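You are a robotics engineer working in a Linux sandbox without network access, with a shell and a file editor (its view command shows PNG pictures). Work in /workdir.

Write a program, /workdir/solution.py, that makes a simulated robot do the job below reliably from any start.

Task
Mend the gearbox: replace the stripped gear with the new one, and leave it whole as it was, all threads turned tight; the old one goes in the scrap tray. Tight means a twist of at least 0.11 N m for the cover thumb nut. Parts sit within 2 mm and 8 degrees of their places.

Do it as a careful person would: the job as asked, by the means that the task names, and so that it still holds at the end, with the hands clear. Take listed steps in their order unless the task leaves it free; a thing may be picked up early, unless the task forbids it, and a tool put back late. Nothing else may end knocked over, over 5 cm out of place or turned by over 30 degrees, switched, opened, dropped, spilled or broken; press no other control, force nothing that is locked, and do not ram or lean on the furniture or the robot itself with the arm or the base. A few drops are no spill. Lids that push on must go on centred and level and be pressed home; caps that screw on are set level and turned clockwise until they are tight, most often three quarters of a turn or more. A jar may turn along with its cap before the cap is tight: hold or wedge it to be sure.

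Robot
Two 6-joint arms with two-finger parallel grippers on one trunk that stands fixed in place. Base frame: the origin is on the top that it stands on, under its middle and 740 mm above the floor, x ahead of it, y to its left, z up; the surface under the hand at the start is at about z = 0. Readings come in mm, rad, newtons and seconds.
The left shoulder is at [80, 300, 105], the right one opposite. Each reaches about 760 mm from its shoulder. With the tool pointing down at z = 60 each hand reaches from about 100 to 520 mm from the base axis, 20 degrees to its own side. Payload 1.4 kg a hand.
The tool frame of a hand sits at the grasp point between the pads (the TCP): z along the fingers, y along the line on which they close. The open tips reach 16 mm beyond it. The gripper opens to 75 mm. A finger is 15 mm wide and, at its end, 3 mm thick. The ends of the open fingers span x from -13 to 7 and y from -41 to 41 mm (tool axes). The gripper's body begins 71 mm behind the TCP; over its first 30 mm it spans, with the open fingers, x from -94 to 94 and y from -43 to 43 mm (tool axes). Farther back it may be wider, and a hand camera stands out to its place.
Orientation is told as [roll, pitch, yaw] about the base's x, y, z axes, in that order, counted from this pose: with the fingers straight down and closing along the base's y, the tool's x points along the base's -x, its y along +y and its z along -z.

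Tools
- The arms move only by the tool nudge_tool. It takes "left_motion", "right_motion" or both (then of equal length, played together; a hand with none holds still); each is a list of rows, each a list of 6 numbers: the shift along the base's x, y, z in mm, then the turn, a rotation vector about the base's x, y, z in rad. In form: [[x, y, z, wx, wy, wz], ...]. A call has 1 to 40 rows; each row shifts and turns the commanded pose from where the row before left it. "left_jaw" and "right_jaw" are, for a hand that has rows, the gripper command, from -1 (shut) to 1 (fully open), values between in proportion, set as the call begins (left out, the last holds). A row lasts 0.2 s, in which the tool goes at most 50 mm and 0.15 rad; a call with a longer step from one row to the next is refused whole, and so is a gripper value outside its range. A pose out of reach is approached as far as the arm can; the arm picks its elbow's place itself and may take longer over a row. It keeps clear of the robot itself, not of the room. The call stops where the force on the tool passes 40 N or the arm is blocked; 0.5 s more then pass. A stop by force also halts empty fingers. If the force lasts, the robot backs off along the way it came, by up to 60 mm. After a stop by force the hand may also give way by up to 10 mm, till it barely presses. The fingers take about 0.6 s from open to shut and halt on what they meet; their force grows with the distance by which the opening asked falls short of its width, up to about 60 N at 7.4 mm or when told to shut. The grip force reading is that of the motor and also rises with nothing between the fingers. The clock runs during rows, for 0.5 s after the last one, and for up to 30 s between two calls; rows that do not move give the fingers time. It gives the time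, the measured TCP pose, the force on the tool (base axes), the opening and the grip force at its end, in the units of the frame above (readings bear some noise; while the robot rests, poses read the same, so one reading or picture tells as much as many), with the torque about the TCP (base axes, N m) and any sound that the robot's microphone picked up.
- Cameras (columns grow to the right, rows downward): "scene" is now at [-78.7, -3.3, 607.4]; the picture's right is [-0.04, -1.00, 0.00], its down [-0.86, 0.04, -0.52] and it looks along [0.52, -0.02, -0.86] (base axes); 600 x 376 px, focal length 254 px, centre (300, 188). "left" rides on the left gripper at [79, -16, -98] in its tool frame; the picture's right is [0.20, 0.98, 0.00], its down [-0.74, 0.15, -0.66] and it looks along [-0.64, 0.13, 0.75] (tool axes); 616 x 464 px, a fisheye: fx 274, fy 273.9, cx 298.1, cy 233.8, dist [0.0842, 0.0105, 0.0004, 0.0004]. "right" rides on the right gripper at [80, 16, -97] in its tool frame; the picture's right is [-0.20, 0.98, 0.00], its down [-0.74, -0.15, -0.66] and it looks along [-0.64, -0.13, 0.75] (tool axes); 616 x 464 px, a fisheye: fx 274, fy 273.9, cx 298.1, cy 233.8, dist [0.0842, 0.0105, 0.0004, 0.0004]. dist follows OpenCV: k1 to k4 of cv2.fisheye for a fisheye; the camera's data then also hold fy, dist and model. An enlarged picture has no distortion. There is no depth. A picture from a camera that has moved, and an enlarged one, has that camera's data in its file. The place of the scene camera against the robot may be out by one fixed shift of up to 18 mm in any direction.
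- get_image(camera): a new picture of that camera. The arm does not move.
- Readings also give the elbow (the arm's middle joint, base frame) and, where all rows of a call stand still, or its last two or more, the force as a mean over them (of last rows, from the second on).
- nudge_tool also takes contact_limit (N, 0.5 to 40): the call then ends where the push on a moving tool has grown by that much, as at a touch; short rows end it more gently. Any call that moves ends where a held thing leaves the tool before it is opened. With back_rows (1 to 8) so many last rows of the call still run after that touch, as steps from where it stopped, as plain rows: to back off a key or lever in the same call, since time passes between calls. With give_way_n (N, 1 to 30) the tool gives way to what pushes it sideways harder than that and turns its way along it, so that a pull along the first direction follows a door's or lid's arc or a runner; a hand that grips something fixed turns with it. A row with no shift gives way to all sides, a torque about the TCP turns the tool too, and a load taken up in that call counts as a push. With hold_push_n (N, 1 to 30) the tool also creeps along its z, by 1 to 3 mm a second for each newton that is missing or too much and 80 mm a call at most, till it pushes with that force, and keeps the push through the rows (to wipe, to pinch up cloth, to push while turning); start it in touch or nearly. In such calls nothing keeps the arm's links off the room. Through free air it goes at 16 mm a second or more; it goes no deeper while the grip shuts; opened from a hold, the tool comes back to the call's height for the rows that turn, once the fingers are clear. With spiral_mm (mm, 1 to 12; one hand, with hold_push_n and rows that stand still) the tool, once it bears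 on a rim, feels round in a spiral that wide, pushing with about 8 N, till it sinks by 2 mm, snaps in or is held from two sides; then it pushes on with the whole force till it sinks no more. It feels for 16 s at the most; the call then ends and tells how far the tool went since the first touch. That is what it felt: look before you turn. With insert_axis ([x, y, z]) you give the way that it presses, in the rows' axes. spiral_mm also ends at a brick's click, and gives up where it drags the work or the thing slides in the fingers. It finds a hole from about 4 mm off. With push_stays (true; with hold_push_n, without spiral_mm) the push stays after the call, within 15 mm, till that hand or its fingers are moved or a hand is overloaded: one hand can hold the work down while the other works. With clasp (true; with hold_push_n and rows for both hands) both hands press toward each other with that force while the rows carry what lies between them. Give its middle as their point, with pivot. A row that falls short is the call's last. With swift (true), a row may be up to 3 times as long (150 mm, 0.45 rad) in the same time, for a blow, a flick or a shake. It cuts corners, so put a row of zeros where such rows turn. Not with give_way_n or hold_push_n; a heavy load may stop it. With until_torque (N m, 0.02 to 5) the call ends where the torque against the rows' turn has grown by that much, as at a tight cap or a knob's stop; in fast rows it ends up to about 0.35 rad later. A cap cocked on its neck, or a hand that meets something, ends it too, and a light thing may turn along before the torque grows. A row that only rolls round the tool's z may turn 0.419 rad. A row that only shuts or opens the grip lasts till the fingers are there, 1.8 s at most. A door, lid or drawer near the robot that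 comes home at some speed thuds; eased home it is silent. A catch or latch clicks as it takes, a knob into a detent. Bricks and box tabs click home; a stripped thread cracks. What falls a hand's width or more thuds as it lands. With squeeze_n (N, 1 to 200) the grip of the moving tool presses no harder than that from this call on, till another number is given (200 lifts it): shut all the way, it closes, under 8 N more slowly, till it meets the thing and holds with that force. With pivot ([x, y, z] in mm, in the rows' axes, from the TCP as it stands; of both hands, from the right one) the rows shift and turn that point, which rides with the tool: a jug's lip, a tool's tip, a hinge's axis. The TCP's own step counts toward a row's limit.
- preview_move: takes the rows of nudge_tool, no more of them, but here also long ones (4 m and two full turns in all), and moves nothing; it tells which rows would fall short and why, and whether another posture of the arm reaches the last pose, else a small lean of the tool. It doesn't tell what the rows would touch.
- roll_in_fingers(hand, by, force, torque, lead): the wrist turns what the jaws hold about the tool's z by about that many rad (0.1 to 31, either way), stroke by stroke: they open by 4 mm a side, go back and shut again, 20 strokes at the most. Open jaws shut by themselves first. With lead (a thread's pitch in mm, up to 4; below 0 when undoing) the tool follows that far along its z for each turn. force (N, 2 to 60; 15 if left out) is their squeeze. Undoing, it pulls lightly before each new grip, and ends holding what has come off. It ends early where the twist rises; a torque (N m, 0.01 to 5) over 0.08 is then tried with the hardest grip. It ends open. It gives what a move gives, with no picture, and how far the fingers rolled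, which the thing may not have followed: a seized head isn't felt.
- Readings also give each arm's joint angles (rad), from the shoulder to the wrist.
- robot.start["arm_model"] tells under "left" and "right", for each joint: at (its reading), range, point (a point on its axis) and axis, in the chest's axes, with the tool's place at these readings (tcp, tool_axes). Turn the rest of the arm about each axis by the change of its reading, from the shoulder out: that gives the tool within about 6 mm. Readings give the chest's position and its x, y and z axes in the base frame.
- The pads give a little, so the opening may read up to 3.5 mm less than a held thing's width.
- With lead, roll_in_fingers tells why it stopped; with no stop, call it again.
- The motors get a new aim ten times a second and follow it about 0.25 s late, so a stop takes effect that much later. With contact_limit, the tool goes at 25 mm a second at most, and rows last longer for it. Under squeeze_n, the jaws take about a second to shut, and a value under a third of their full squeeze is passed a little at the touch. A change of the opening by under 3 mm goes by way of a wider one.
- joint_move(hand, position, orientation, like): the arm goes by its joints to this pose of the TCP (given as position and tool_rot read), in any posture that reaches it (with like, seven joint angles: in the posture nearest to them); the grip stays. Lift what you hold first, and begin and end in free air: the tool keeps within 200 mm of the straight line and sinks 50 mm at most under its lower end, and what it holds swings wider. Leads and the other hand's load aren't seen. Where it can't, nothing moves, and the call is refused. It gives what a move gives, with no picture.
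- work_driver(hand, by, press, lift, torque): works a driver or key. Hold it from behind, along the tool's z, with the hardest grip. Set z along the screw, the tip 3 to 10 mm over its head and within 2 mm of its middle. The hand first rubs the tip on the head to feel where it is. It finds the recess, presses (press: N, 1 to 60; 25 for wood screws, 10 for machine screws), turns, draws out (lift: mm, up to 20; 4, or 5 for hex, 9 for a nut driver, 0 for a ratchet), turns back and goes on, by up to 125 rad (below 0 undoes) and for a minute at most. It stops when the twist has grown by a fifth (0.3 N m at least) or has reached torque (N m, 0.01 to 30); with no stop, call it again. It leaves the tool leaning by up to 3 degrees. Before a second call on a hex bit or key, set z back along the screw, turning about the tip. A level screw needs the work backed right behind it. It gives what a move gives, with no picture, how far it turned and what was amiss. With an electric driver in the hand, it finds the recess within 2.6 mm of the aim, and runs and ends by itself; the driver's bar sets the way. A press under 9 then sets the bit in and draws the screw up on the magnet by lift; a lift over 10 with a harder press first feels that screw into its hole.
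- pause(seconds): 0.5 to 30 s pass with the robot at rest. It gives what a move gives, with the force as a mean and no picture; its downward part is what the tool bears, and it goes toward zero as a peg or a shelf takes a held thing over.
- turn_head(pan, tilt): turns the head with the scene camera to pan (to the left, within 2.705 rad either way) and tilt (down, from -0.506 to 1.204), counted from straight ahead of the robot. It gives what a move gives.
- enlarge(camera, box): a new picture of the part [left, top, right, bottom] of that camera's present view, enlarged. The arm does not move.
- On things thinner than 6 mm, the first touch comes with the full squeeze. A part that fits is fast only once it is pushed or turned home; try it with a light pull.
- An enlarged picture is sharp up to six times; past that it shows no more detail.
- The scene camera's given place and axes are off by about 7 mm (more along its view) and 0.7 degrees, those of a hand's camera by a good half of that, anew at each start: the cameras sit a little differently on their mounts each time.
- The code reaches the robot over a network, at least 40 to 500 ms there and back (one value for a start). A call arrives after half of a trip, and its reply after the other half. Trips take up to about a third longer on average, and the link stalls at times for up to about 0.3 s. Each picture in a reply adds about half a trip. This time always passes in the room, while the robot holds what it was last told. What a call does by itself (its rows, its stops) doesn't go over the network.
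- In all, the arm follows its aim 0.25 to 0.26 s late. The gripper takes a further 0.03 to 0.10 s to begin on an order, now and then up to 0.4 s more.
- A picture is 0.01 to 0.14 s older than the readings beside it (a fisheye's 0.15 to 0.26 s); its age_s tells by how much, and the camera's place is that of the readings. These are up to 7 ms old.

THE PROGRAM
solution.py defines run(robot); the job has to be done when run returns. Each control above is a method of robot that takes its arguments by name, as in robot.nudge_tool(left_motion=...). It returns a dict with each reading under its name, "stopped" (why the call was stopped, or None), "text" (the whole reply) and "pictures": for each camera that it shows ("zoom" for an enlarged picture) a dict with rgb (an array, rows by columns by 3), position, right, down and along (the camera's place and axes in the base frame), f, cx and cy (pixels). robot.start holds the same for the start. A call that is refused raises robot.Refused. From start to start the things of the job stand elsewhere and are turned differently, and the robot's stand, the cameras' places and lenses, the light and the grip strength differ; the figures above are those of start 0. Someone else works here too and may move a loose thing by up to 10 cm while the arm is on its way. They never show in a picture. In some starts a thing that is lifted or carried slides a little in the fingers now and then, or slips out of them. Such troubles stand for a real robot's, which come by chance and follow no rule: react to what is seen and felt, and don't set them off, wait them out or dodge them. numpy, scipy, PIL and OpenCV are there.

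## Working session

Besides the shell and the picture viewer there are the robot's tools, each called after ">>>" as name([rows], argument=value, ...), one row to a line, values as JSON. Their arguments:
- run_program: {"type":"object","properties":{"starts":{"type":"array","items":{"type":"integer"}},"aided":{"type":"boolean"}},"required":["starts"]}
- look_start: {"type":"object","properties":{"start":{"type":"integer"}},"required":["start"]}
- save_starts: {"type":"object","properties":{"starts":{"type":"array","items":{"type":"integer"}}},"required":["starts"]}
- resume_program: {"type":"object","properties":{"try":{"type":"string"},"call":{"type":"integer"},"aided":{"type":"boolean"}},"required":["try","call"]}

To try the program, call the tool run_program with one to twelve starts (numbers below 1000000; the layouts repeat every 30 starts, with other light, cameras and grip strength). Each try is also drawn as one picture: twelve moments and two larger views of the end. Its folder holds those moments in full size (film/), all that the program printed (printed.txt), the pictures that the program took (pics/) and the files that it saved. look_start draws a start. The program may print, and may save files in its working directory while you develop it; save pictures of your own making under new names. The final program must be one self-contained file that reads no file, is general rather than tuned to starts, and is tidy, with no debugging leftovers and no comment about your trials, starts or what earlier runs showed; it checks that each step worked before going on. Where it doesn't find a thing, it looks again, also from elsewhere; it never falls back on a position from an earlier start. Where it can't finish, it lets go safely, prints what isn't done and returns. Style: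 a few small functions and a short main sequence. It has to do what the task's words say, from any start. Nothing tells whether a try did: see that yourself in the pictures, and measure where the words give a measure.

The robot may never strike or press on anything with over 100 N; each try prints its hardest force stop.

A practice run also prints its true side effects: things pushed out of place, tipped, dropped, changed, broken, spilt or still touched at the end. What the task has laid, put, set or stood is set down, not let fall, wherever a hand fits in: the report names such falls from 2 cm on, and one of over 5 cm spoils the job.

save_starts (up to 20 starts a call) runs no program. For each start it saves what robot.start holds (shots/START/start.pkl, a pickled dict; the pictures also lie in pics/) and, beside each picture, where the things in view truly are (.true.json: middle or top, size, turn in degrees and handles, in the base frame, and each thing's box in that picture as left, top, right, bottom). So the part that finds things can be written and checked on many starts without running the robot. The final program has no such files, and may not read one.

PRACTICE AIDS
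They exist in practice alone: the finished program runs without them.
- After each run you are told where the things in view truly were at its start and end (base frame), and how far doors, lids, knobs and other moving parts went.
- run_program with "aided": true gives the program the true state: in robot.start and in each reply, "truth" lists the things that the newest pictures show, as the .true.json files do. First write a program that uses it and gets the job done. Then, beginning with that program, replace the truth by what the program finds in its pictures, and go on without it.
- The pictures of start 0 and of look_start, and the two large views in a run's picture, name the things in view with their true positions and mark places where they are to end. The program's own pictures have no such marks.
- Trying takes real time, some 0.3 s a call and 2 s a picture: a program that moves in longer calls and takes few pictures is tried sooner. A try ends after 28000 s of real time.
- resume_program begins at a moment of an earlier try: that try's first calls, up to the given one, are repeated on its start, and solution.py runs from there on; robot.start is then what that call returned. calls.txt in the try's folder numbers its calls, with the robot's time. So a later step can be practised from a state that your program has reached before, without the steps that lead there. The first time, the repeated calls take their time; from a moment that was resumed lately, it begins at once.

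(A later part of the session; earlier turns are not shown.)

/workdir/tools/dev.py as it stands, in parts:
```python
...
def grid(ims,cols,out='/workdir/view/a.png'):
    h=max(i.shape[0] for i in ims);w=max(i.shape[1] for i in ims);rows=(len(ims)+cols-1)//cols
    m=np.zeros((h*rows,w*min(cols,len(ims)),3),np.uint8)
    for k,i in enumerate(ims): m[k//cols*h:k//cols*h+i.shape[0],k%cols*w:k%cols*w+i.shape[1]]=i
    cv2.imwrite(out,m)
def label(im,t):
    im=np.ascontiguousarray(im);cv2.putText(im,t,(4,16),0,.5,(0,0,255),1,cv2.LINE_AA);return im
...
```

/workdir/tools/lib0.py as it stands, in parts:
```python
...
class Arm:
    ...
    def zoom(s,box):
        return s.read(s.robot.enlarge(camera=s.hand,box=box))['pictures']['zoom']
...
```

>>> run_program(starts=[109,110,111,112,113,114,115,116,117,118])

```text
start 109: the program ran to its end; ended at 1136 s after 550 calls; force stops 0; side effects: none; picture: runs/046_start109/film.png
truly, at the start (base frame, mm): new gear middle [418.0, -195.0, 7.0], turned -131.0 degrees; steel output gear middle [337.0, -178.0, 73.0], turned -90.0 degrees; gear cover middle [337.0, -158.0, 64.0], turned -90.0 degrees; cover thumb nut middle [337.0, -116.0, 87.0], turned -90.0 degrees; cover thumb nut middle [337.0, -200.0, 87.0], turned -90.0 degrees; scrap tray top [295.0, -328.0, 4.0], turned 44.0 degrees; white signal plug middle [415.0, 285.0, 5.0], turned -90.0 degrees; white signal plug middle [415.0, 329.0, 5.0], turned -90.0 degrees; yellow signal plug middle [415.0, 239.0, 5.0], turned -90.0 degrees; red signal plug middle [415.0, 375.0, 5.0], turned -90.0 degrees; white signal lead middle [314.0, 307.0, 2.0]; yellow signal plug middle [415.0, 195.0, 5.0], turned -90.0 degrees; scrap tray middle [295.0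, -328.0, 11.0], turned 44.0 degrees; yellow signal lead middle [314.0, 217.0, 2.0]; wiring chart middle [646.0, 442.0, 133.0], turned -90.0 degrees; servo leaflet middle [596.0, -80.0, 133.0], turned -95.0 degrees
truly, at the end (base frame, mm): steel output gear middle [337.0, -178.0, 73.0], turned -90.0 degrees; gear cover middle [337.0, -158.0, 64.0], turned -90.0 degrees; cover thumb nut middle [337.0, -116.0, 87.0], turned -119.0 degrees; cover thumb nut middle [337.0, -200.0, 87.0], turned -163.0 degrees; stripped gear middle [293.0, -326.0, 11.0], turned -90.0 degrees; scrap tray top [295.0, -328.0, 4.0], turned 44.0 degrees; white signal lead middle [314.0, 307.0, 2.0]; scrap tray middle [295.0, -328.0, 11.0], turned 44.0 degrees; red signal plug middle [415.0, 375.0, 5.0], turned -90.0 degrees; white signal plug middle [415.0, 329.0, 5.0], turned -90.0 degrees; yellow signal lead middle [314.0, 217.0, 2.0]; white signal plug middle [415.0, 285.0, 5.0], turned -90.0 degrees; yellow signal plug middle [415.0, 239.0, 5.0], turned -90.0 degrees; yellow signal plug middle [415.0, 195.0, 5.0], turned -90.0 degrees; servo leaflet middle [596.0, -80.0, 133.0], turned -95.0 degrees; spare gear block middle [397.0, 2.0, 12.0], turned -90.0 degrees
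The gearbox is mended.

start 110: the program ran to its end; ended at 1114 s after 487 calls; force stops 0; side effects: none; picture: runs/046_start110/film.png
truly, at the start (base frame, mm): new gear middle [371.0, -202.0, 7.0], turned 117.0 degrees; steel output gear middle [337.0, -128.0, 73.0], turned -90.0 degrees; gear cover middle [337.0, -108.0, 64.0], turned -90.0 degrees; cover thumb nut middle [337.0, -66.0, 87.0], turned -90.0 degrees; cover thumb nut middle [337.0, -150.0, 87.0], turned -90.0 degrees; scrap tray top [228.0, -107.0, 4.0], turned 67.0 degrees; yellow signal plug middle [415.0, 289.0, 5.0], turned -90.0 degrees; white signal plug middle [415.0, 335.0, 5.0], turned -90.0 degrees; yellow signal plug middle [415.0, 245.0, 5.0], turned -90.0 degrees; white signal plug middle [415.0, 379.0, 5.0], turned -90.0 degrees; yellow signal lead middle [314.0, 267.0, 2.0]; white signal lead middle [314.0, 357.0, 2.0]; red signal plug middle [415.0, 425.0, 5.0], turned -90.0 degrees; spare gear block middle [397.0, 52.0, 12.0], turned -90.0 degrees; scrap tray middle [228.0, -107.0, 11.0], turned 67.0 degrees; wiring chart middle [646.0, 492.0, 133.0], turned -90.0 degrees
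truly, at the end (base frame, mm): steel output gear middle [337.0, -128.0, 73.0], turned -90.0 degrees; gear cover middle [337.0, -108.0, 64.0], turned -90.0 degrees; cover thumb nut middle [337.0, -66.0, 87.0], turned -109.0 degrees; cover thumb nut middle [337.0, -150.0, 87.0], turned 46.0 degrees; stripped gear middle [229.0, -106.0, 11.0], turned -89.0 degrees; scrap tray top [228.0, -107.0, 4.0], turned 67.0 degrees; white signal lead middle [314.0, 357.0, 2.0]; yellow signal lead middle [314.0, 267.0, 2.0]; white signal plug middle [415.0, 335.0, 5.0], turned -90.0 degrees; white signal plug middle [415.0, 379.0, 5.0], turned -90.0 degrees; yellow signal plug middle [415.0, 289.0, 5.0], turned -90.0 degrees; red signal plug middle [415.0, 425.0, 5.0], turned -90.0 degrees; yellow signal plug middle [415.0, 245.0, 5.0], turned -90.0 degrees; scrap tray middle [228.0, -107.0, 11.0], turned 67.0 degrees; spare gear block middle [397.0, 52.0, 12.0], turned -90.0 degrees; servo leaflet middle [630.0, -9.0, 133.0], turned -88.0 degrees
The gearbox is mended.

start 111: the program ran to its end; ended at 940 s after 494 calls; force stops 0; side effects: none; picture: runs/046_start111/film.png
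truly, at the start (base frame, mm): new gear middle [251.0, -220.0, 7.0], turned 30.0 degrees; steel output gear middle [337.0, -228.0, 73.0], turned -90.0 degrees; gear cover middle [337.0, -208.0, 64.0], turned -90.0 degrees; cover thumb nut middle [337.0, -166.0, 87.0], turned -90.0 degrees; cover thumb nut middle [337.0, -250.0, 87.0], turned -90.0 degrees; scrap tray top [280.0, -356.0, 4.0], turned -39.0 degrees; white signal plug middle [415.0, 279.0, 5.0], turned -90.0 degrees; red signal plug middle [415.0, 325.0, 5.0], turned -90.0 degrees; white signal plug middle [415.0, 235.0, 5.0], turned -90.0 degrees; white signal lead middle [314.0, 257.0, 2.0]; yellow signal plug middle [415.0, 189.0, 5.0], turned -90.0 degrees; scrap tray middle [280.0, -356.0, 11.0], turned -39.0 degrees; yellow signal plug middle [415.0, 145.0, 5.0], turned -90.0 degrees; yellow signal lead middle [314.0, 167.0, 2.0]; servo leaflet middle [590.0, -117.0, 133.0], turned -95.0 degrees; wiring chart middle [646.0, 392.0, 133.0], turned -90.0 degrees
truly, at the end (base frame, mm): steel output gear middle [337.0, -228.0, 73.0], turned -105.0 degrees; gear cover middle [337.0, -208.0, 64.0], turned -90.0 degrees; cover thumb nut middle [337.0, -166.0, 87.0], turned 82.0 degrees; cover thumb nut middle [337.0, -250.0, 87.0], turned 143.0 degrees; stripped gear middle [278.0, -354.0, 11.0], turned -88.0 degrees; scrap tray top [280.0, -356.0, 4.0], turned -39.0 degrees; white signal lead middle [314.0, 257.0, 2.0]; scrap tray middle [280.0, -356.0, 11.0], turned -39.0 degrees; red signal plug middle [415.0, 325.0, 5.0], turned -90.0 degrees; white signal plug middle [415.0, 279.0, 5.0], turned -90.0 degrees; white signal plug middle [415.0, 235.0, 5.0], turned -90.0 degrees; yellow signal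 lead middle [314.0, 167.0, 2.0]; yellow signal plug middle [415.0, 189.0, 5.0], turned -90.0 degrees; servo leaflet middle [590.0, -117.0, 133.0], turned -95.0 degrees; spare gear block middle [397.0, -48.0, 12.0], turned -90.0 degrees; yellow signal plug middle [415.0, 145.0, 5.0], turned -90.0 degrees
The gearbox is mended.

start 112: the program ran to its end; ended at 1059 s after 503 calls; force stops 0; side effects: none; picture: runs/046_start112/film.png
truly, at the start (base frame, mm): new gear middle [332.0, 66.0, 7.0], turned -117.0 degrees; steel output gear middle [287.0, -178.0, 73.0], turned -90.0 degrees; gear cover middle [287.0, -158.0, 64.0], turned -90.0 degrees; cover thumb nut middle [287.0, -116.0, 87.0], turned -90.0 degrees; cover thumb nut middle [287.0, -200.0, 87.0], turned -90.0 degrees; scrap tray top [324.0, -303.0, 4.0], turned -75.0 degrees; white signal plug middle [365.0, 285.0, 5.0], turned -90.0 degrees; white signal plug middle [365.0, 329.0, 5.0], turned -90.0 degrees; yellow signal plug middle [365.0, 239.0, 5.0], turned -90.0 degrees; scrap tray middle [324.0, -303.0, 11.0], turned -75.0 degrees; red signal plug middle [365.0, 375.0, 5.0], turned -90.0 degrees; yellow signal plug middle [365.0, 195.0, 5.0], turned -90.0 degrees; servo leaflet middle [555.0, -229.0, 133.0], turned -98.0 degrees; white signal lead middle [264.0, 307.0, 2.0]; yellow signal lead middle [264.0, 217.0, 2.0]; wiring chart middle [596.0, 442.0, 133.0], turned -90.0 degrees
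truly, at the end (base frame, mm): new gear middle [287.0, -159.0, 62.0], turned 167.0 degrees; steel output gear middle [287.0, -178.0, 73.0], turned -165.0 degrees; gear cover middle [287.0, -158.0, 64.0], turned -90.0 degrees; cover thumb nut middle [287.0, -116.0, 87.0], turned -137.0 degrees; cover thumb nut middle [287.0, -200.0, 87.0], turned -118.0 degrees; stripped gear middle [327.0, -303.0, 11.0], turned -90.0 degrees; scrap tray top [324.0, -303.0, 4.0], turned -75.0 degrees; white signal lead middle [264.0, 307.0, 2.0]; scrap tray middle [324.0, -303.0, 11.0], turned -75.0 degrees; servo leaflet middle [555.0, -229.0, 133.0], turned -98.0 degrees; red signal plug middle [365.0, 375.0, 5.0], turned -90.0 degrees; white signal plug middle [365.0, 329.0, 5.0], turned -90.0 degrees; white signal plug middle [365.0, 285.0, 5.0], turned -90.0 degrees; yellow signal lead middle [264.0, 217.0, 2.0]; yellow signal plug middle [365.0, 239.0, 5.0], turned -90.0 degrees; yellow signal plug middle [365.0, 195.0, 5.0], turned -90.0 degrees
The gearbox is mended.

start 113: the program ran to its end; ended at 989 s after 545 calls; force stops 0; side effects: none; picture: runs/046_start113/film.png
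truly, at the start (base frame, mm): new gear middle [255.0, -46.0, 7.0], turned -114.0 degrees; steel output gear middle [337.0, -128.0, 73.0], turned -90.0 degrees; gear cover middle [337.0, -108.0, 64.0], turned -90.0 degrees; cover thumb nut middle [337.0, -66.0, 87.0], turned -90.0 degrees; cover thumb nut middle [337.0, -150.0, 87.0], turned -90.0 degrees; scrap tray top [357.0, -338.0, 4.0], turned -120.0 degrees; yellow signal plug middle [415.0, 289.0, 5.0], turned -90.0 degrees; white signal plug middle [415.0, 335.0, 5.0], turned -90.0 degrees; yellow signal plug middle [415.0, 245.0, 5.0], turned -90.0 degrees; scrap tray middle [357.0, -338.0, 11.0], turned -120.0 degrees; white signal plug middle [415.0, 379.0, 5.0], turned -90.0 degrees; yellow signal lead middle [314.0, 267.0, 2.0]; white signal lead middle [314.0, 357.0, 2.0]; red signal plug middle [415.0, 425.0, 5.0], turned -90.0 degrees; spare gear block middle [397.0, 52.0, 12.0], turned -90.0 degrees; wiring chart middle [646.0, 492.0, 133.0], turned -90.0 degrees
truly, at the end (base frame, mm): steel output gear middle [337.0, -128.0, 73.0], turned -120.0 degrees; gear cover middle [337.0, -108.0, 64.0], turned -90.0 degrees; cover thumb nut middle [337.0, -66.0, 87.0], turned -142.0 degrees; cover thumb nut middle [337.0, -150.0, 87.0], turned -124.0 degrees; stripped gear middle [362.0, -342.0, 11.0], turned -179.0 degrees; scrap tray top [357.0, -338.0, 4.0], turned -120.0 degrees; white signal lead middle [314.0, 357.0, 2.0]; scrap tray middle [357.0, -338.0, 11.0], turned -120.0 degrees; yellow signal lead middle [314.0, 267.0, 2.0]; white signal plug middle [415.0, 335.0, 5.0], turned -90.0 degrees; white signal plug middle [415.0, 379.0, 5.0], turned -90.0 degrees; yellow signal plug middle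 [415.0, 289.0, 5.0], turned -90.0 degrees; red signal plug middle [415.0, 425.0, 5.0], turned -90.0 degrees; yellow signal plug middle [415.0, 245.0, 5.0], turned -90.0 degrees; servo leaflet middle [637.0, -77.0, 133.0], turned -91.0 degrees; spare gear block middle [397.0, 52.0, 12.0], turned -90.0 degrees
The gearbox is mended.

start 114: the program ran to its end; ended at 885 s after 477 calls; force stops 0; side effects: none; picture: runs/046_start114/film.png
truly, at the start (base frame, mm): new gear middle [211.0, -133.0, 7.0], turned 103.0 degrees; steel output gear middle [287.0, -178.0, 73.0], turned -90.0 degrees; gear cover middle [287.0, -158.0, 64.0], turned -90.0 degrees; cover thumb nut middle [287.0, -116.0, 87.0], turned -90.0 degrees; cover thumb nut middle [287.0, -200.0, 87.0], turned -90.0 degrees; scrap tray top [399.0, -204.0, 4.0], turned -148.0 degrees; white signal plug middle [365.0, 285.0, 5.0], turned -90.0 degrees; white signal plug middle [365.0, 329.0, 5.0], turned -90.0 degrees; yellow signal plug middle [365.0, 239.0, 5.0], turned -90.0 degrees; red signal plug middle [365.0, 375.0, 5.0], turned -90.0 degrees; scrap tray middle [399.0, -204.0, 11.0], turned -148.0 degrees; yellow signal plug middle [365.0, 195.0, 5.0], turned -90.0 degrees; white signal lead middle [264.0, 307.0, 2.0]; yellow signal lead middle [264.0, 217.0, 2.0]; servo leaflet middle [590.0, -139.0, 133.0], turned -91.0 degrees; wiring chart middle [596.0, 442.0, 133.0], turned -90.0 degrees
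truly, at the end (base frame, mm): steel output gear middle [287.0, -178.0, 73.0], turned -90.0 degrees; gear cover middle [287.0, -158.0, 64.0], turned -90.0 degrees; cover thumb nut middle [287.0, -116.0, 87.0], turned -141.0 degrees; cover thumb nut middle [287.0, -200.0, 87.0], turned -109.0 degrees; stripped gear middle [398.0, -204.0, 11.0], turned -90.0 degrees; scrap tray top [399.0, -204.0, 4.0], turned -148.0 degrees; white signal lead middle [264.0, 307.0, 2.0]; scrap tray middle [399.0, -204.0, 11.0], turned -148.0 degrees; red signal plug middle [365.0, 375.0, 5.0], turned -90.0 degrees; white signal plug middle [365.0, 329.0, 5.0], turned -90.0 degrees; white signal plug middle [365.0, 285.0, 5.0], turned -90.0 degrees; yellow signal lead middle [264.0, 217.0, 2.0]; yellow signal plug middle [365.0, 239.0, 5.0], turned -90.0 degrees; servo leaflet middle [590.0, -139.0, 133.0], turned -91.0 degrees; yellow signal plug middle [365.0, 195.0, 5.0], turned -90.0 degrees; wiring chart middle [596.0, 442.0, 133.0], turned -90.0 degrees
The gearbox is mended.

start 115: the program ran to its end; ended at 955 s after 468 calls; force stops 0; side effects: none; picture: runs/046_start115/film.png
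truly, at the start (base frame, mm): new gear middle [254.0, -167.0, 7.0], turned -35.0 degrees; steel output gear middle [337.0, -128.0, 73.0], turned -90.0 degrees; gear cover middle [337.0, -108.0, 64.0], turned -90.0 degrees; cover thumb nut middle [337.0, -66.0, 87.0], turned -90.0 degrees; cover thumb nut middle [337.0, -150.0, 87.0], turned -90.0 degrees; scrap tray top [362.0, -308.0, 4.0], turned -70.0 degrees; yellow signal plug middle [415.0, 289.0, 5.0], turned -90.0 degrees; white signal plug middle [415.0, 335.0, 5.0], turned -90.0 degrees; scrap tray middle [362.0, -308.0, 11.0], turned -70.0 degrees; yellow signal plug middle [415.0, 245.0, 5.0], turned -90.0 degrees; white signal plug middle [415.0, 379.0, 5.0], turned -90.0 degrees; yellow signal lead middle [314.0, 267.0, 2.0]; white signal lead middle [314.0, 357.0, 2.0]; red signal plug middle [415.0, 425.0, 5.0], turned -90.0 degrees; spare gear block middle [397.0, 52.0, 12.0], turned -90.0 degrees; servo leaflet middle [627.0, -98.0, 133.0], turned -88.0 degrees
truly, at the end (base frame, mm): steel output gear middle [337.0, -128.0, 73.0], turned -89.0 degrees; gear cover middle [337.0, -108.0, 64.0], turned -90.0 degrees; cover thumb nut middle [337.0, -66.0, 87.0], turned -122.0 degrees; cover thumb nut middle [337.0, -150.0, 87.0], turned -135.0 degrees; stripped gear middle [362.0, -305.0, 11.0], turned -90.0 degrees; scrap tray top [362.0, -308.0, 4.0], turned -70.0 degrees; scrap tray middle [362.0, -308.0, 11.0], turned -70.0 degrees; white signal lead middle [314.0, 357.0, 2.0]; yellow signal lead middle [314.0, 267.0, 2.0]; white signal plug middle [415.0, 335.0, 5.0], turned -90.0 degrees; white signal plug middle [415.0, 379.0, 5.0], turned -90.0 degrees; yellow signal plug middle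 [415.0, 289.0, 5.0], turned -90.0 degrees; red signal plug middle [415.0, 425.0, 5.0], turned -90.0 degrees; yellow signal plug middle [415.0, 245.0, 5.0], turned -90.0 degrees; servo leaflet middle [627.0, -98.0, 133.0], turned -88.0 degrees; spare gear block middle [397.0, 52.0, 12.0], turned -90.0 degrees
The gearbox is mended.

start 116: the program ran to its end; ended at 1081 s after 606 calls; force stops 0; side effects: none; picture: runs/046_start116/film.png
truly, at the start (base frame, mm): new gear middle [448.0, 79.0, 7.0], turned -45.0 degrees; steel output gear middle [337.0, -128.0, 73.0], turned -90.0 degrees; gear cover middle [337.0, -108.0, 64.0], turned -90.0 degrees; cover thumb nut middle [337.0, -66.0, 87.0], turned -90.0 degrees; cover thumb nut middle [337.0, -150.0, 87.0], turned -90.0 degrees; scrap tray top [389.0, -275.0, 4.0], turned -129.0 degrees; yellow signal plug middle [415.0, 289.0, 5.0], turned -90.0 degrees; scrap tray middle [389.0, -275.0, 11.0], turned -129.0 degrees; white signal plug middle [415.0, 335.0, 5.0], turned -90.0 degrees; yellow signal plug middle [415.0, 245.0, 5.0], turned -90.0 degrees; white signal plug middle [415.0, 379.0, 5.0], turned -90.0 degrees; yellow signal lead middle [314.0, 267.0, 2.0]; white signal lead middle [314.0, 357.0, 2.0]; red signal plug middle [415.0, 425.0, 5.0], turned -90.0 degrees; spare gear block middle [397.0, 52.0, 12.0], turned -90.0 degrees; servo leaflet middle [635.0, -105.0, 133.0], turned -91.0 degrees
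truly, at the end (base frame, mm): new gear middle [337.0, -109.0, 62.0], turned -73.0 degrees; steel output gear middle [337.0, -128.0, 73.0], turned -89.0 degrees; gear cover middle [337.0, -108.0, 64.0], turned -90.0 degrees; cover thumb nut middle [337.0, -66.0, 87.0], turned -123.0 degrees; cover thumb nut middle [337.0, -150.0, 87.0], turned -120.0 degrees; stripped gear middle [388.0, -274.0, 11.0], turned -110.0 degrees; scrap tray top [389.0, -275.0, 4.0], turned -129.0 degrees; scrap tray middle [389.0, -275.0, 11.0], turned -129.0 degrees; white signal lead middle [314.0, 357.0, 2.0]; yellow signal lead middle [314.0, 267.0, 2.0]; white signal plug middle [415.0, 335.0, 5.0], turned -90.0 degrees; white signal plug middle [415.0, 379.0, 5.0], turned -90.0 degrees; yellow signal plug middle [415.0, 289.0, 5.0], turned -90.0 degrees; red signal plug middle [415.0, 425.0, 5.0], turned -90.0 degrees; yellow signal plug middle [415.0, 245.0, 5.0], turned -90.0 degrees; servo leaflet middle [635.0, -105.0, 133.0], turned -91.0 degrees
The gearbox is mended.

start 117: the program ran to its end; ended at 989 s after 556 calls; force stops 0; side effects: none; picture: runs/046_start117/film.png
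truly, at the start (base frame, mm): new gear middle [427.0, 121.0, 7.0], turned -153.0 degrees; steel output gear middle [337.0, -128.0, 73.0], turned -90.0 degrees; gear cover middle [337.0, -108.0, 64.0], turned -90.0 degrees; cover thumb nut middle [337.0, -66.0, 87.0], turned -90.0 degrees; cover thumb nut middle [337.0, -150.0, 87.0], turned -90.0 degrees; scrap tray top [194.0, -207.0, 4.0], turned 127.0 degrees; yellow signal plug middle [415.0, 289.0, 5.0], turned -90.0 degrees; white signal plug middle [415.0, 335.0, 5.0], turned -90.0 degrees; yellow signal plug middle [415.0, 245.0, 5.0], turned -90.0 degrees; white signal plug middle [415.0, 379.0, 5.0], turned -90.0 degrees; yellow signal lead middle [314.0, 267.0, 2.0]; white signal lead middle [314.0, 357.0, 2.0]; red signal plug middle [415.0, 425.0, 5.0], turned -90.0 degrees; scrap tray middle [194.0, -207.0, 11.0], turned 127.0 degrees; spare gear block middle [397.0, 52.0, 12.0], turned -90.0 degrees; servo leaflet middle [606.0, -56.0, 133.0], turned -93.0 degrees
truly, at the end (base frame, mm): new gear middle [337.0, -109.0, 62.0], turned -108.0 degrees; steel output gear middle [337.0, -128.0, 73.0], turned -92.0 degrees; gear cover middle [337.0, -108.0, 64.0], turned -90.0 degrees; cover thumb nut middle [337.0, -66.0, 87.0], turned -151.0 degrees; cover thumb nut middle [337.0, -150.0, 87.0], turned 122.0 degrees; stripped gear middle [193.0, -206.0, 11.0], turned -88.0 degrees; scrap tray top [194.0, -207.0, 4.0], turned 127.0 degrees; white signal lead middle [314.0, 357.0, 2.0]; yellow signal lead middle [314.0, 267.0, 2.0]; white signal plug middle [415.0, 379.0, 5.0], turned -90.0 degrees; white signal plug middle [415.0, 335.0, 5.0], turned -90.0 degrees; red signal plug middle [415.0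, 425.0, 5.0], turned -90.0 degrees; yellow signal plug middle [415.0, 289.0, 5.0], turned -90.0 degrees; yellow signal plug middle [415.0, 245.0, 5.0], turned -90.0 degrees; scrap tray middle [194.0, -207.0, 11.0], turned 127.0 degrees; servo leaflet middle [606.0, -56.0, 133.0], turned -93.0 degrees
The gearbox is mended.

start 118: the program ran to its end; ended at 943 s after 534 calls; force stops 0; side effects: none; picture: runs/046_start118/film.png
truly, at the start (base frame, mm): new gear middle [469.0, 32.0, 7.0], turned -97.0 degrees; steel output gear middle [337.0, -178.0, 73.0], turned -90.0 degrees; gear cover middle [337.0, -158.0, 64.0], turned -90.0 degrees; cover thumb nut middle [337.0, -116.0, 87.0], turned -90.0 degrees; cover thumb nut middle [337.0, -200.0, 87.0], turned -90.0 degrees; scrap tray top [440.0, -300.0, 4.0], turned 150.0 degrees; white signal plug middle [415.0, 285.0, 5.0], turned -90.0 degrees; white signal plug middle [415.0, 329.0, 5.0], turned -90.0 degrees; scrap tray middle [440.0, -300.0, 11.0], turned 150.0 degrees; yellow signal plug middle [415.0, 239.0, 5.0], turned -90.0 degrees; red signal plug middle [415.0, 375.0, 5.0], turned -90.0 degrees; white signal lead middle [314.0, 307.0, 2.0]; yellow signal plug middle [415.0, 195.0, 5.0], turned -90.0 degrees; yellow signal lead middle [314.0, 217.0, 2.0]; servo leaflet middle [641.0, -151.0, 133.0], turned -88.0 degrees; wiring chart middle [646.0, 442.0, 133.0], turned -90.0 degrees
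truly, at the end (base frame, mm): new gear middle [337.0, -159.0, 62.0], turned -82.0 degrees; steel output gear middle [337.0, -178.0, 73.0], turned -88.0 degrees; gear cover middle [337.0, -158.0, 64.0], turned -90.0 degrees; cover thumb nut middle [337.0, -116.0, 87.0], turned -115.0 degrees; cover thumb nut middle [337.0, -200.0, 87.0], turned -116.0 degrees; stripped gear middle [440.0, -300.0, 11.0], turned -90.0 degrees; scrap tray top [440.0, -300.0, 4.0], turned 150.0 degrees; scrap tray middle [440.0, -300.0, 11.0], turned 150.0 degrees; white signal lead middle [314.0, 307.0, 2.0]; red signal plug middle [415.0, 375.0, 5.0], turned -90.0 degrees; white signal plug middle [415.0, 329.0, 5.0], turned -90.0 degrees; yellow signal lead middle [314.0, 217.0, 2.0]; white signal plug middle [415.0, 285.0, 5.0], turned -90.0 degrees; yellow signal plug middle [415.0, 239.0, 5.0], turned -90.0 degrees; yellow signal plug middle [415.0, 195.0, 5.0], turned -90.0 degrees; servo leaflet middle [641.0, -151.0, 133.0], turned -88.0 degrees
The gearbox is mended.
```

```bash
cd /workdir; cat > /tmp/m.py <<'E'
import sys;sys.path.insert(0,'/workdir/tools')
from dev import *
def small(a,t,n=300):
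    k=n/max(a.shape[:2]);return label(cv2.resize(a,None,fx=k,fy=k,interpolation=cv2.INTER_AREA),t)
ends,gears=[],[]
for s in range(109,119):
    d=f'/workdir/runs/046_start{s}'
    ends.append(small(cv2.imread(sorted(glob.glob(d+'/film/*'))[-1])[20:380,150:510],str(s)))
    best=[]
    for f in sorted(glob.glob(d+'/pics/*zoom.png')):
        a=cv2.imread(f).astype(float)+6;h,w=a.shape[:2]
        if abs(h-w)>6: continue
        c=a[int(h*.3):int(h*.7),int(w*.3):int(w*.7)]
        best.append(((np.log(c[...,1]/c[...,0])>.6).mean()*((np.log(a[...,0]/a[...,2])>.9).mean()>.008),f))
    gears.append(small(cv2.imread(max(best)[1]),str(s)))
    calls=[l.split() for l in open(d+'/calls.txt')];dt=np.diff([float(c[1]) for c in calls],prepend=0)
    print(s,''.join('e' if c[-1]=='enlarge' else 'G' if c[-1]=='get_image' else '#' if x>4.5 else '.' for c,x in zip(calls,dt)))
grid(ends+gears,5)
E
python3 /tmp/m.py; cmp solution.py runs/046_start118/solution.py && echo same
```

```text
109 ...e.eG.eG.eG.e.e.e.#.#.#.##.#e..#.##.#..#.#e..#...#...#..e..#.#.#...........e.e.e.#....#...#.#e..#...#....#..e#.#.#.#.#..e#....#..........e.e............e.e...............e.e........G.........G.Ge#.G.G#Ge#Ge#e...........ee.ee.e...e...e.e..e...ee.e.............ee.ee.e...e..e...ee.e...........ee.ee.e...e...e...e..e...ee.e..........ee.ee.e...e...e...e.e#....e.e.e...#..#...##e.##..##.#.e..###..#.e..#...............e...............................e..........ee.ee.e...e...e...e.e#..ee.e...e.e#....e.e.e...######e..##..####e####.##e.##................
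110 ...e.e.eG.eG.eG.e.e.e...#.#..#..#.#e..#.##.##.#e.#.##.##.#e..#.##..........e.e.e.#.#.#.#.#.#e..#.##.##.#e#.#..#.#.#.#e#.##..........e.e...............e.e.............e.e.....G........G.Gee#Ge#e............ee.ee.e...e...e...e..e...ee.e...........ee.ee.e..e..e...e..e...ee.e..........ee.ee.e...e...e...e..e...ee#e........#ee.ee.e...e...e...e.e#....e.e.e...##.####e#...####e..###..#.e##............e..........e.........ee.ee.e.e.e#....e.e.e.##.####e.##.##..##e.##..##..##e##................
111 ...e.eG.eG.eG.e.e.e.#.##.#..#.#e#.#.#.#.#.#e#.##.#.#.#e#.##..........e.e.e...#.##..#.#e#.##.##..e.#.##..#.#e#.##..........e.e...........e.e.............e.e.....G........G.Gee.Ge#e............ee.ee.e...e...e...e..e...ee.e.............ee.ee.e..e..e...e.e....e...e...e..e...ee.e..........ee.ee.e...e...e...e..e...ee.e..........ee.ee.e..e.e#....e.e.e...#..#..#.e..#.#...#.e.#.#.#.e#.#...........e..........ee.ee.e...e...e.e#....e.e.e...#.#.#.e.#.#.#.e.#.#...#.e#..............#.e...................
112 ...e.eG.eG.eG.e.e.e.#..#..#..e#..#..#..e..#..#....#..e.#..#..........e.e.e.#..#..#..e#..#..#..e#..#...#..e#..#..........e.e..#........e.e...............e.e....G........G.Gee.Ge#e.............ee.ee.e...e...e..e...ee.e.G.G.Geeeeee.Ge#e............ee.ee.e...e..e...ee.e...........ee.ee.e...e.e.e..e...ee.e..........ee.ee.e.e.e#....e.e.e..#.#..#.e.###.#.e#...#...e.......................e................e............#................e............ee.ee.ee.e#....e.e.e.#.#.#.e..#..#.#.e#.#.#.e#.............#
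113 ...e.e.eG.eG.eG.e.e.e..#..#..#..e#....#..#..e#..#....#..e..#..#...........e.e.e...#...#..#..e#...#..#..e..#..#...#..e..#....#..........e.e............e.e...............e.e......#G........G.Gee.Ge.e.............ee.ee.e...e.e....e...e...e.e....e...e.e..ee.e.e.e...e..e...ee.e...............ee.ee.e...e...e...e..e...ee.e..........ee.ee.e...e...e...e.e....e..e...e..e...ee.e..........ee.ee.e.e.e#....e.e.e...#..#.#.e#...###.e..#..#...e...........#.#.e........e...........ee.ee.e...e...e.e#....e.e.e...#..#..#.e.#..#..#.e#.#...#.e.#..................
114 ...e.eG.eG.eG.e.e.e...#...#..#..e..#...#...#..e#..#..#..e#....#...........e.e.e...#..#..#..e#...#..#..e#...#...#..e#...#..........e.e.............e.e.............e.e........G........G.Gee..Ge.e...........ee.ee.e.e...e..e...ee.e............ee.ee.e...e...e.e.e....e..e...ee.e.........ee.ee.e...e...e..e...ee.e..........ee.ee.e...e...e.e.e#....e.e.e.#.#...#.e.#.#...#.e#.#.#.e#..............e............ee.ee.e...e.e#....e.e.e...#...#...#.e.#..#..#.e.#.#..#.e#...................
115 ...e.eG.eG.eG.e.e.e..#..#..#..e#..#....#..e#..#..#..e#..#..........e.e.e...#..#..#..e#..#....#..e.#..#...#..e..#..#.........e.e...........e.e............e.e........G.......G.Gee#Ge#e...........ee.ee.e...e...e...e..e...ee.e...........ee.ee.e...e...e...e..e...ee.e..........ee.ee.e..e...e..e...ee.e..........ee.ee.e...e...e.e#....e.e.e.#.#..#.e.#.#.#.e#.#.#.e.#.............e..........ee.ee.e...e...e.e#....e.e.e...#.#...#.e..#.#.#.e#.#.#.e.............#.e..............
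116 ...e.e.eG.eG.eG.e.e.e...#.#..#.#.#.#e..#.#.#...#.#e.#.#..#.#..#.#e..#.#..#..........e.e.e..#.#.#..#.#e..#....#....#.#e.#.#.#.#..#..e#...#..........e.e................e.e...............e.e.......G.G........G.Gee#Ge#.e..............#........e...........ee.ee.e...e...e...e..e...ee.e..........ee.ee.e...e.e...e.e....e...e...e.e....e...e..e...ee.e..........ee.ee.e...e...e...e.e....e...e..e...ee.e...........ee.ee.e...e..e.e#....e.e.e...##..###.e#.#.#.e..#...#.#.e.............#...........e..#................e...........ee.ee.e...e...e.e#....e.e.e...#.#.#.e.#.#.#.e#..#..#.e.#..............e..................
117 ...e.e.eG.eG.eG.e.e.e.#..#..#..e#...#...#..e.#....#...#..e..#....#..........e.e.e.#...#..#..e.#..#..#..e..#....#..#..e..#..#..........e.e............e.e...............e.e....G.......G.Gee..Ge#e..........................e...........ee.ee.e...e...e.e..e...ee.e...........ee.ee.ee..e...ee.e..........ee.ee.e..e...e.e....e...e...e..e...ee.e.........ee.ee.e..e...e...e.e#....e.e.e.#..#.#.e#..#..#.e..#.#...e...........#.#.e........................e..........ee.ee.e..e.e#....e.e.e.#...#..#.e.#..#.#.e..#.#..#.e.................................e#................
118 ...e.eG.eG.eG.e.e.e..#...#..#..e.#..#...#..e#..#..#..e.#....#...........e.e.e.#...#..#..e..#...#..#..e..#...#....#..e#...#..........e.e.............e.e.............e.e........G........G.Gee#Ge#.e.......................e..........ee.ee.e...e...e...e.e....e...e..e...ee.e.............ee.ee.e.e...e.e....e...e...e..e...ee.e............ee.ee.e...e...e...e..e...ee.e...........ee.ee.e...e.e#....e.e.e...#...#...#.e.#..#.#.e.#..#...#.e#......................e.........ee.ee.e...e...e.e#....e.e.e..#..#...#.e..#.#.#.e.#..#...#.e#...........#
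same
```

View /workdir/view/a.png

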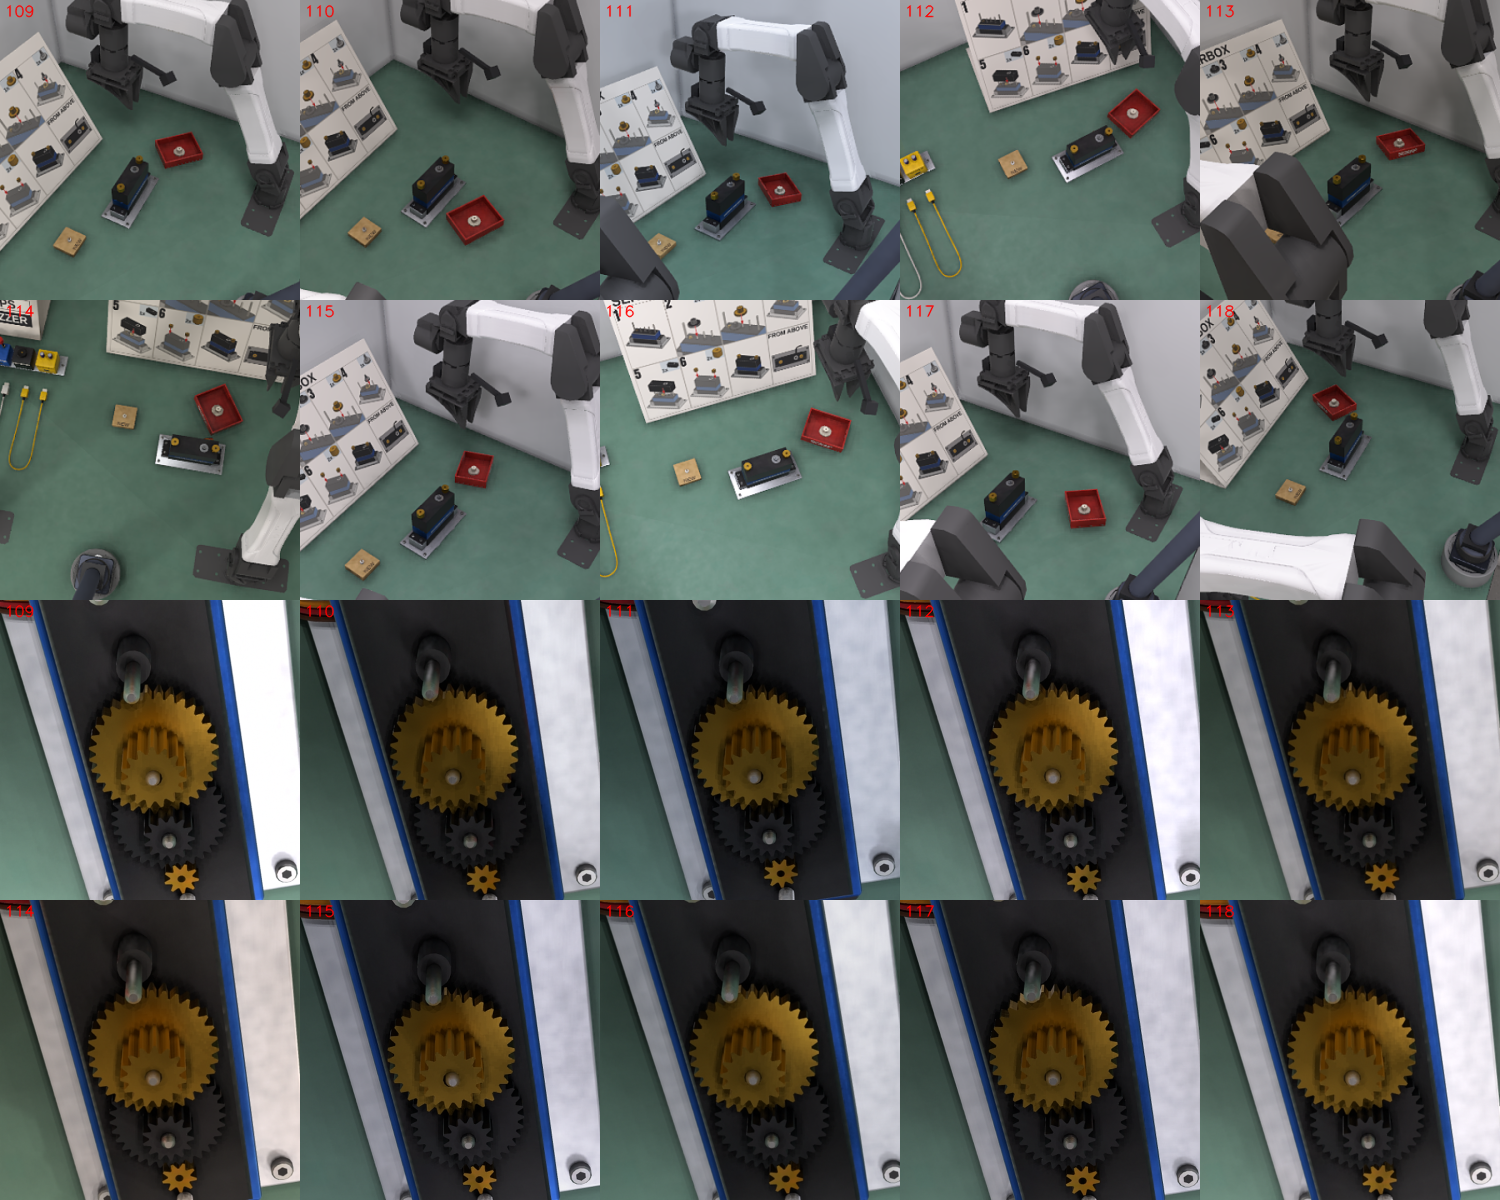

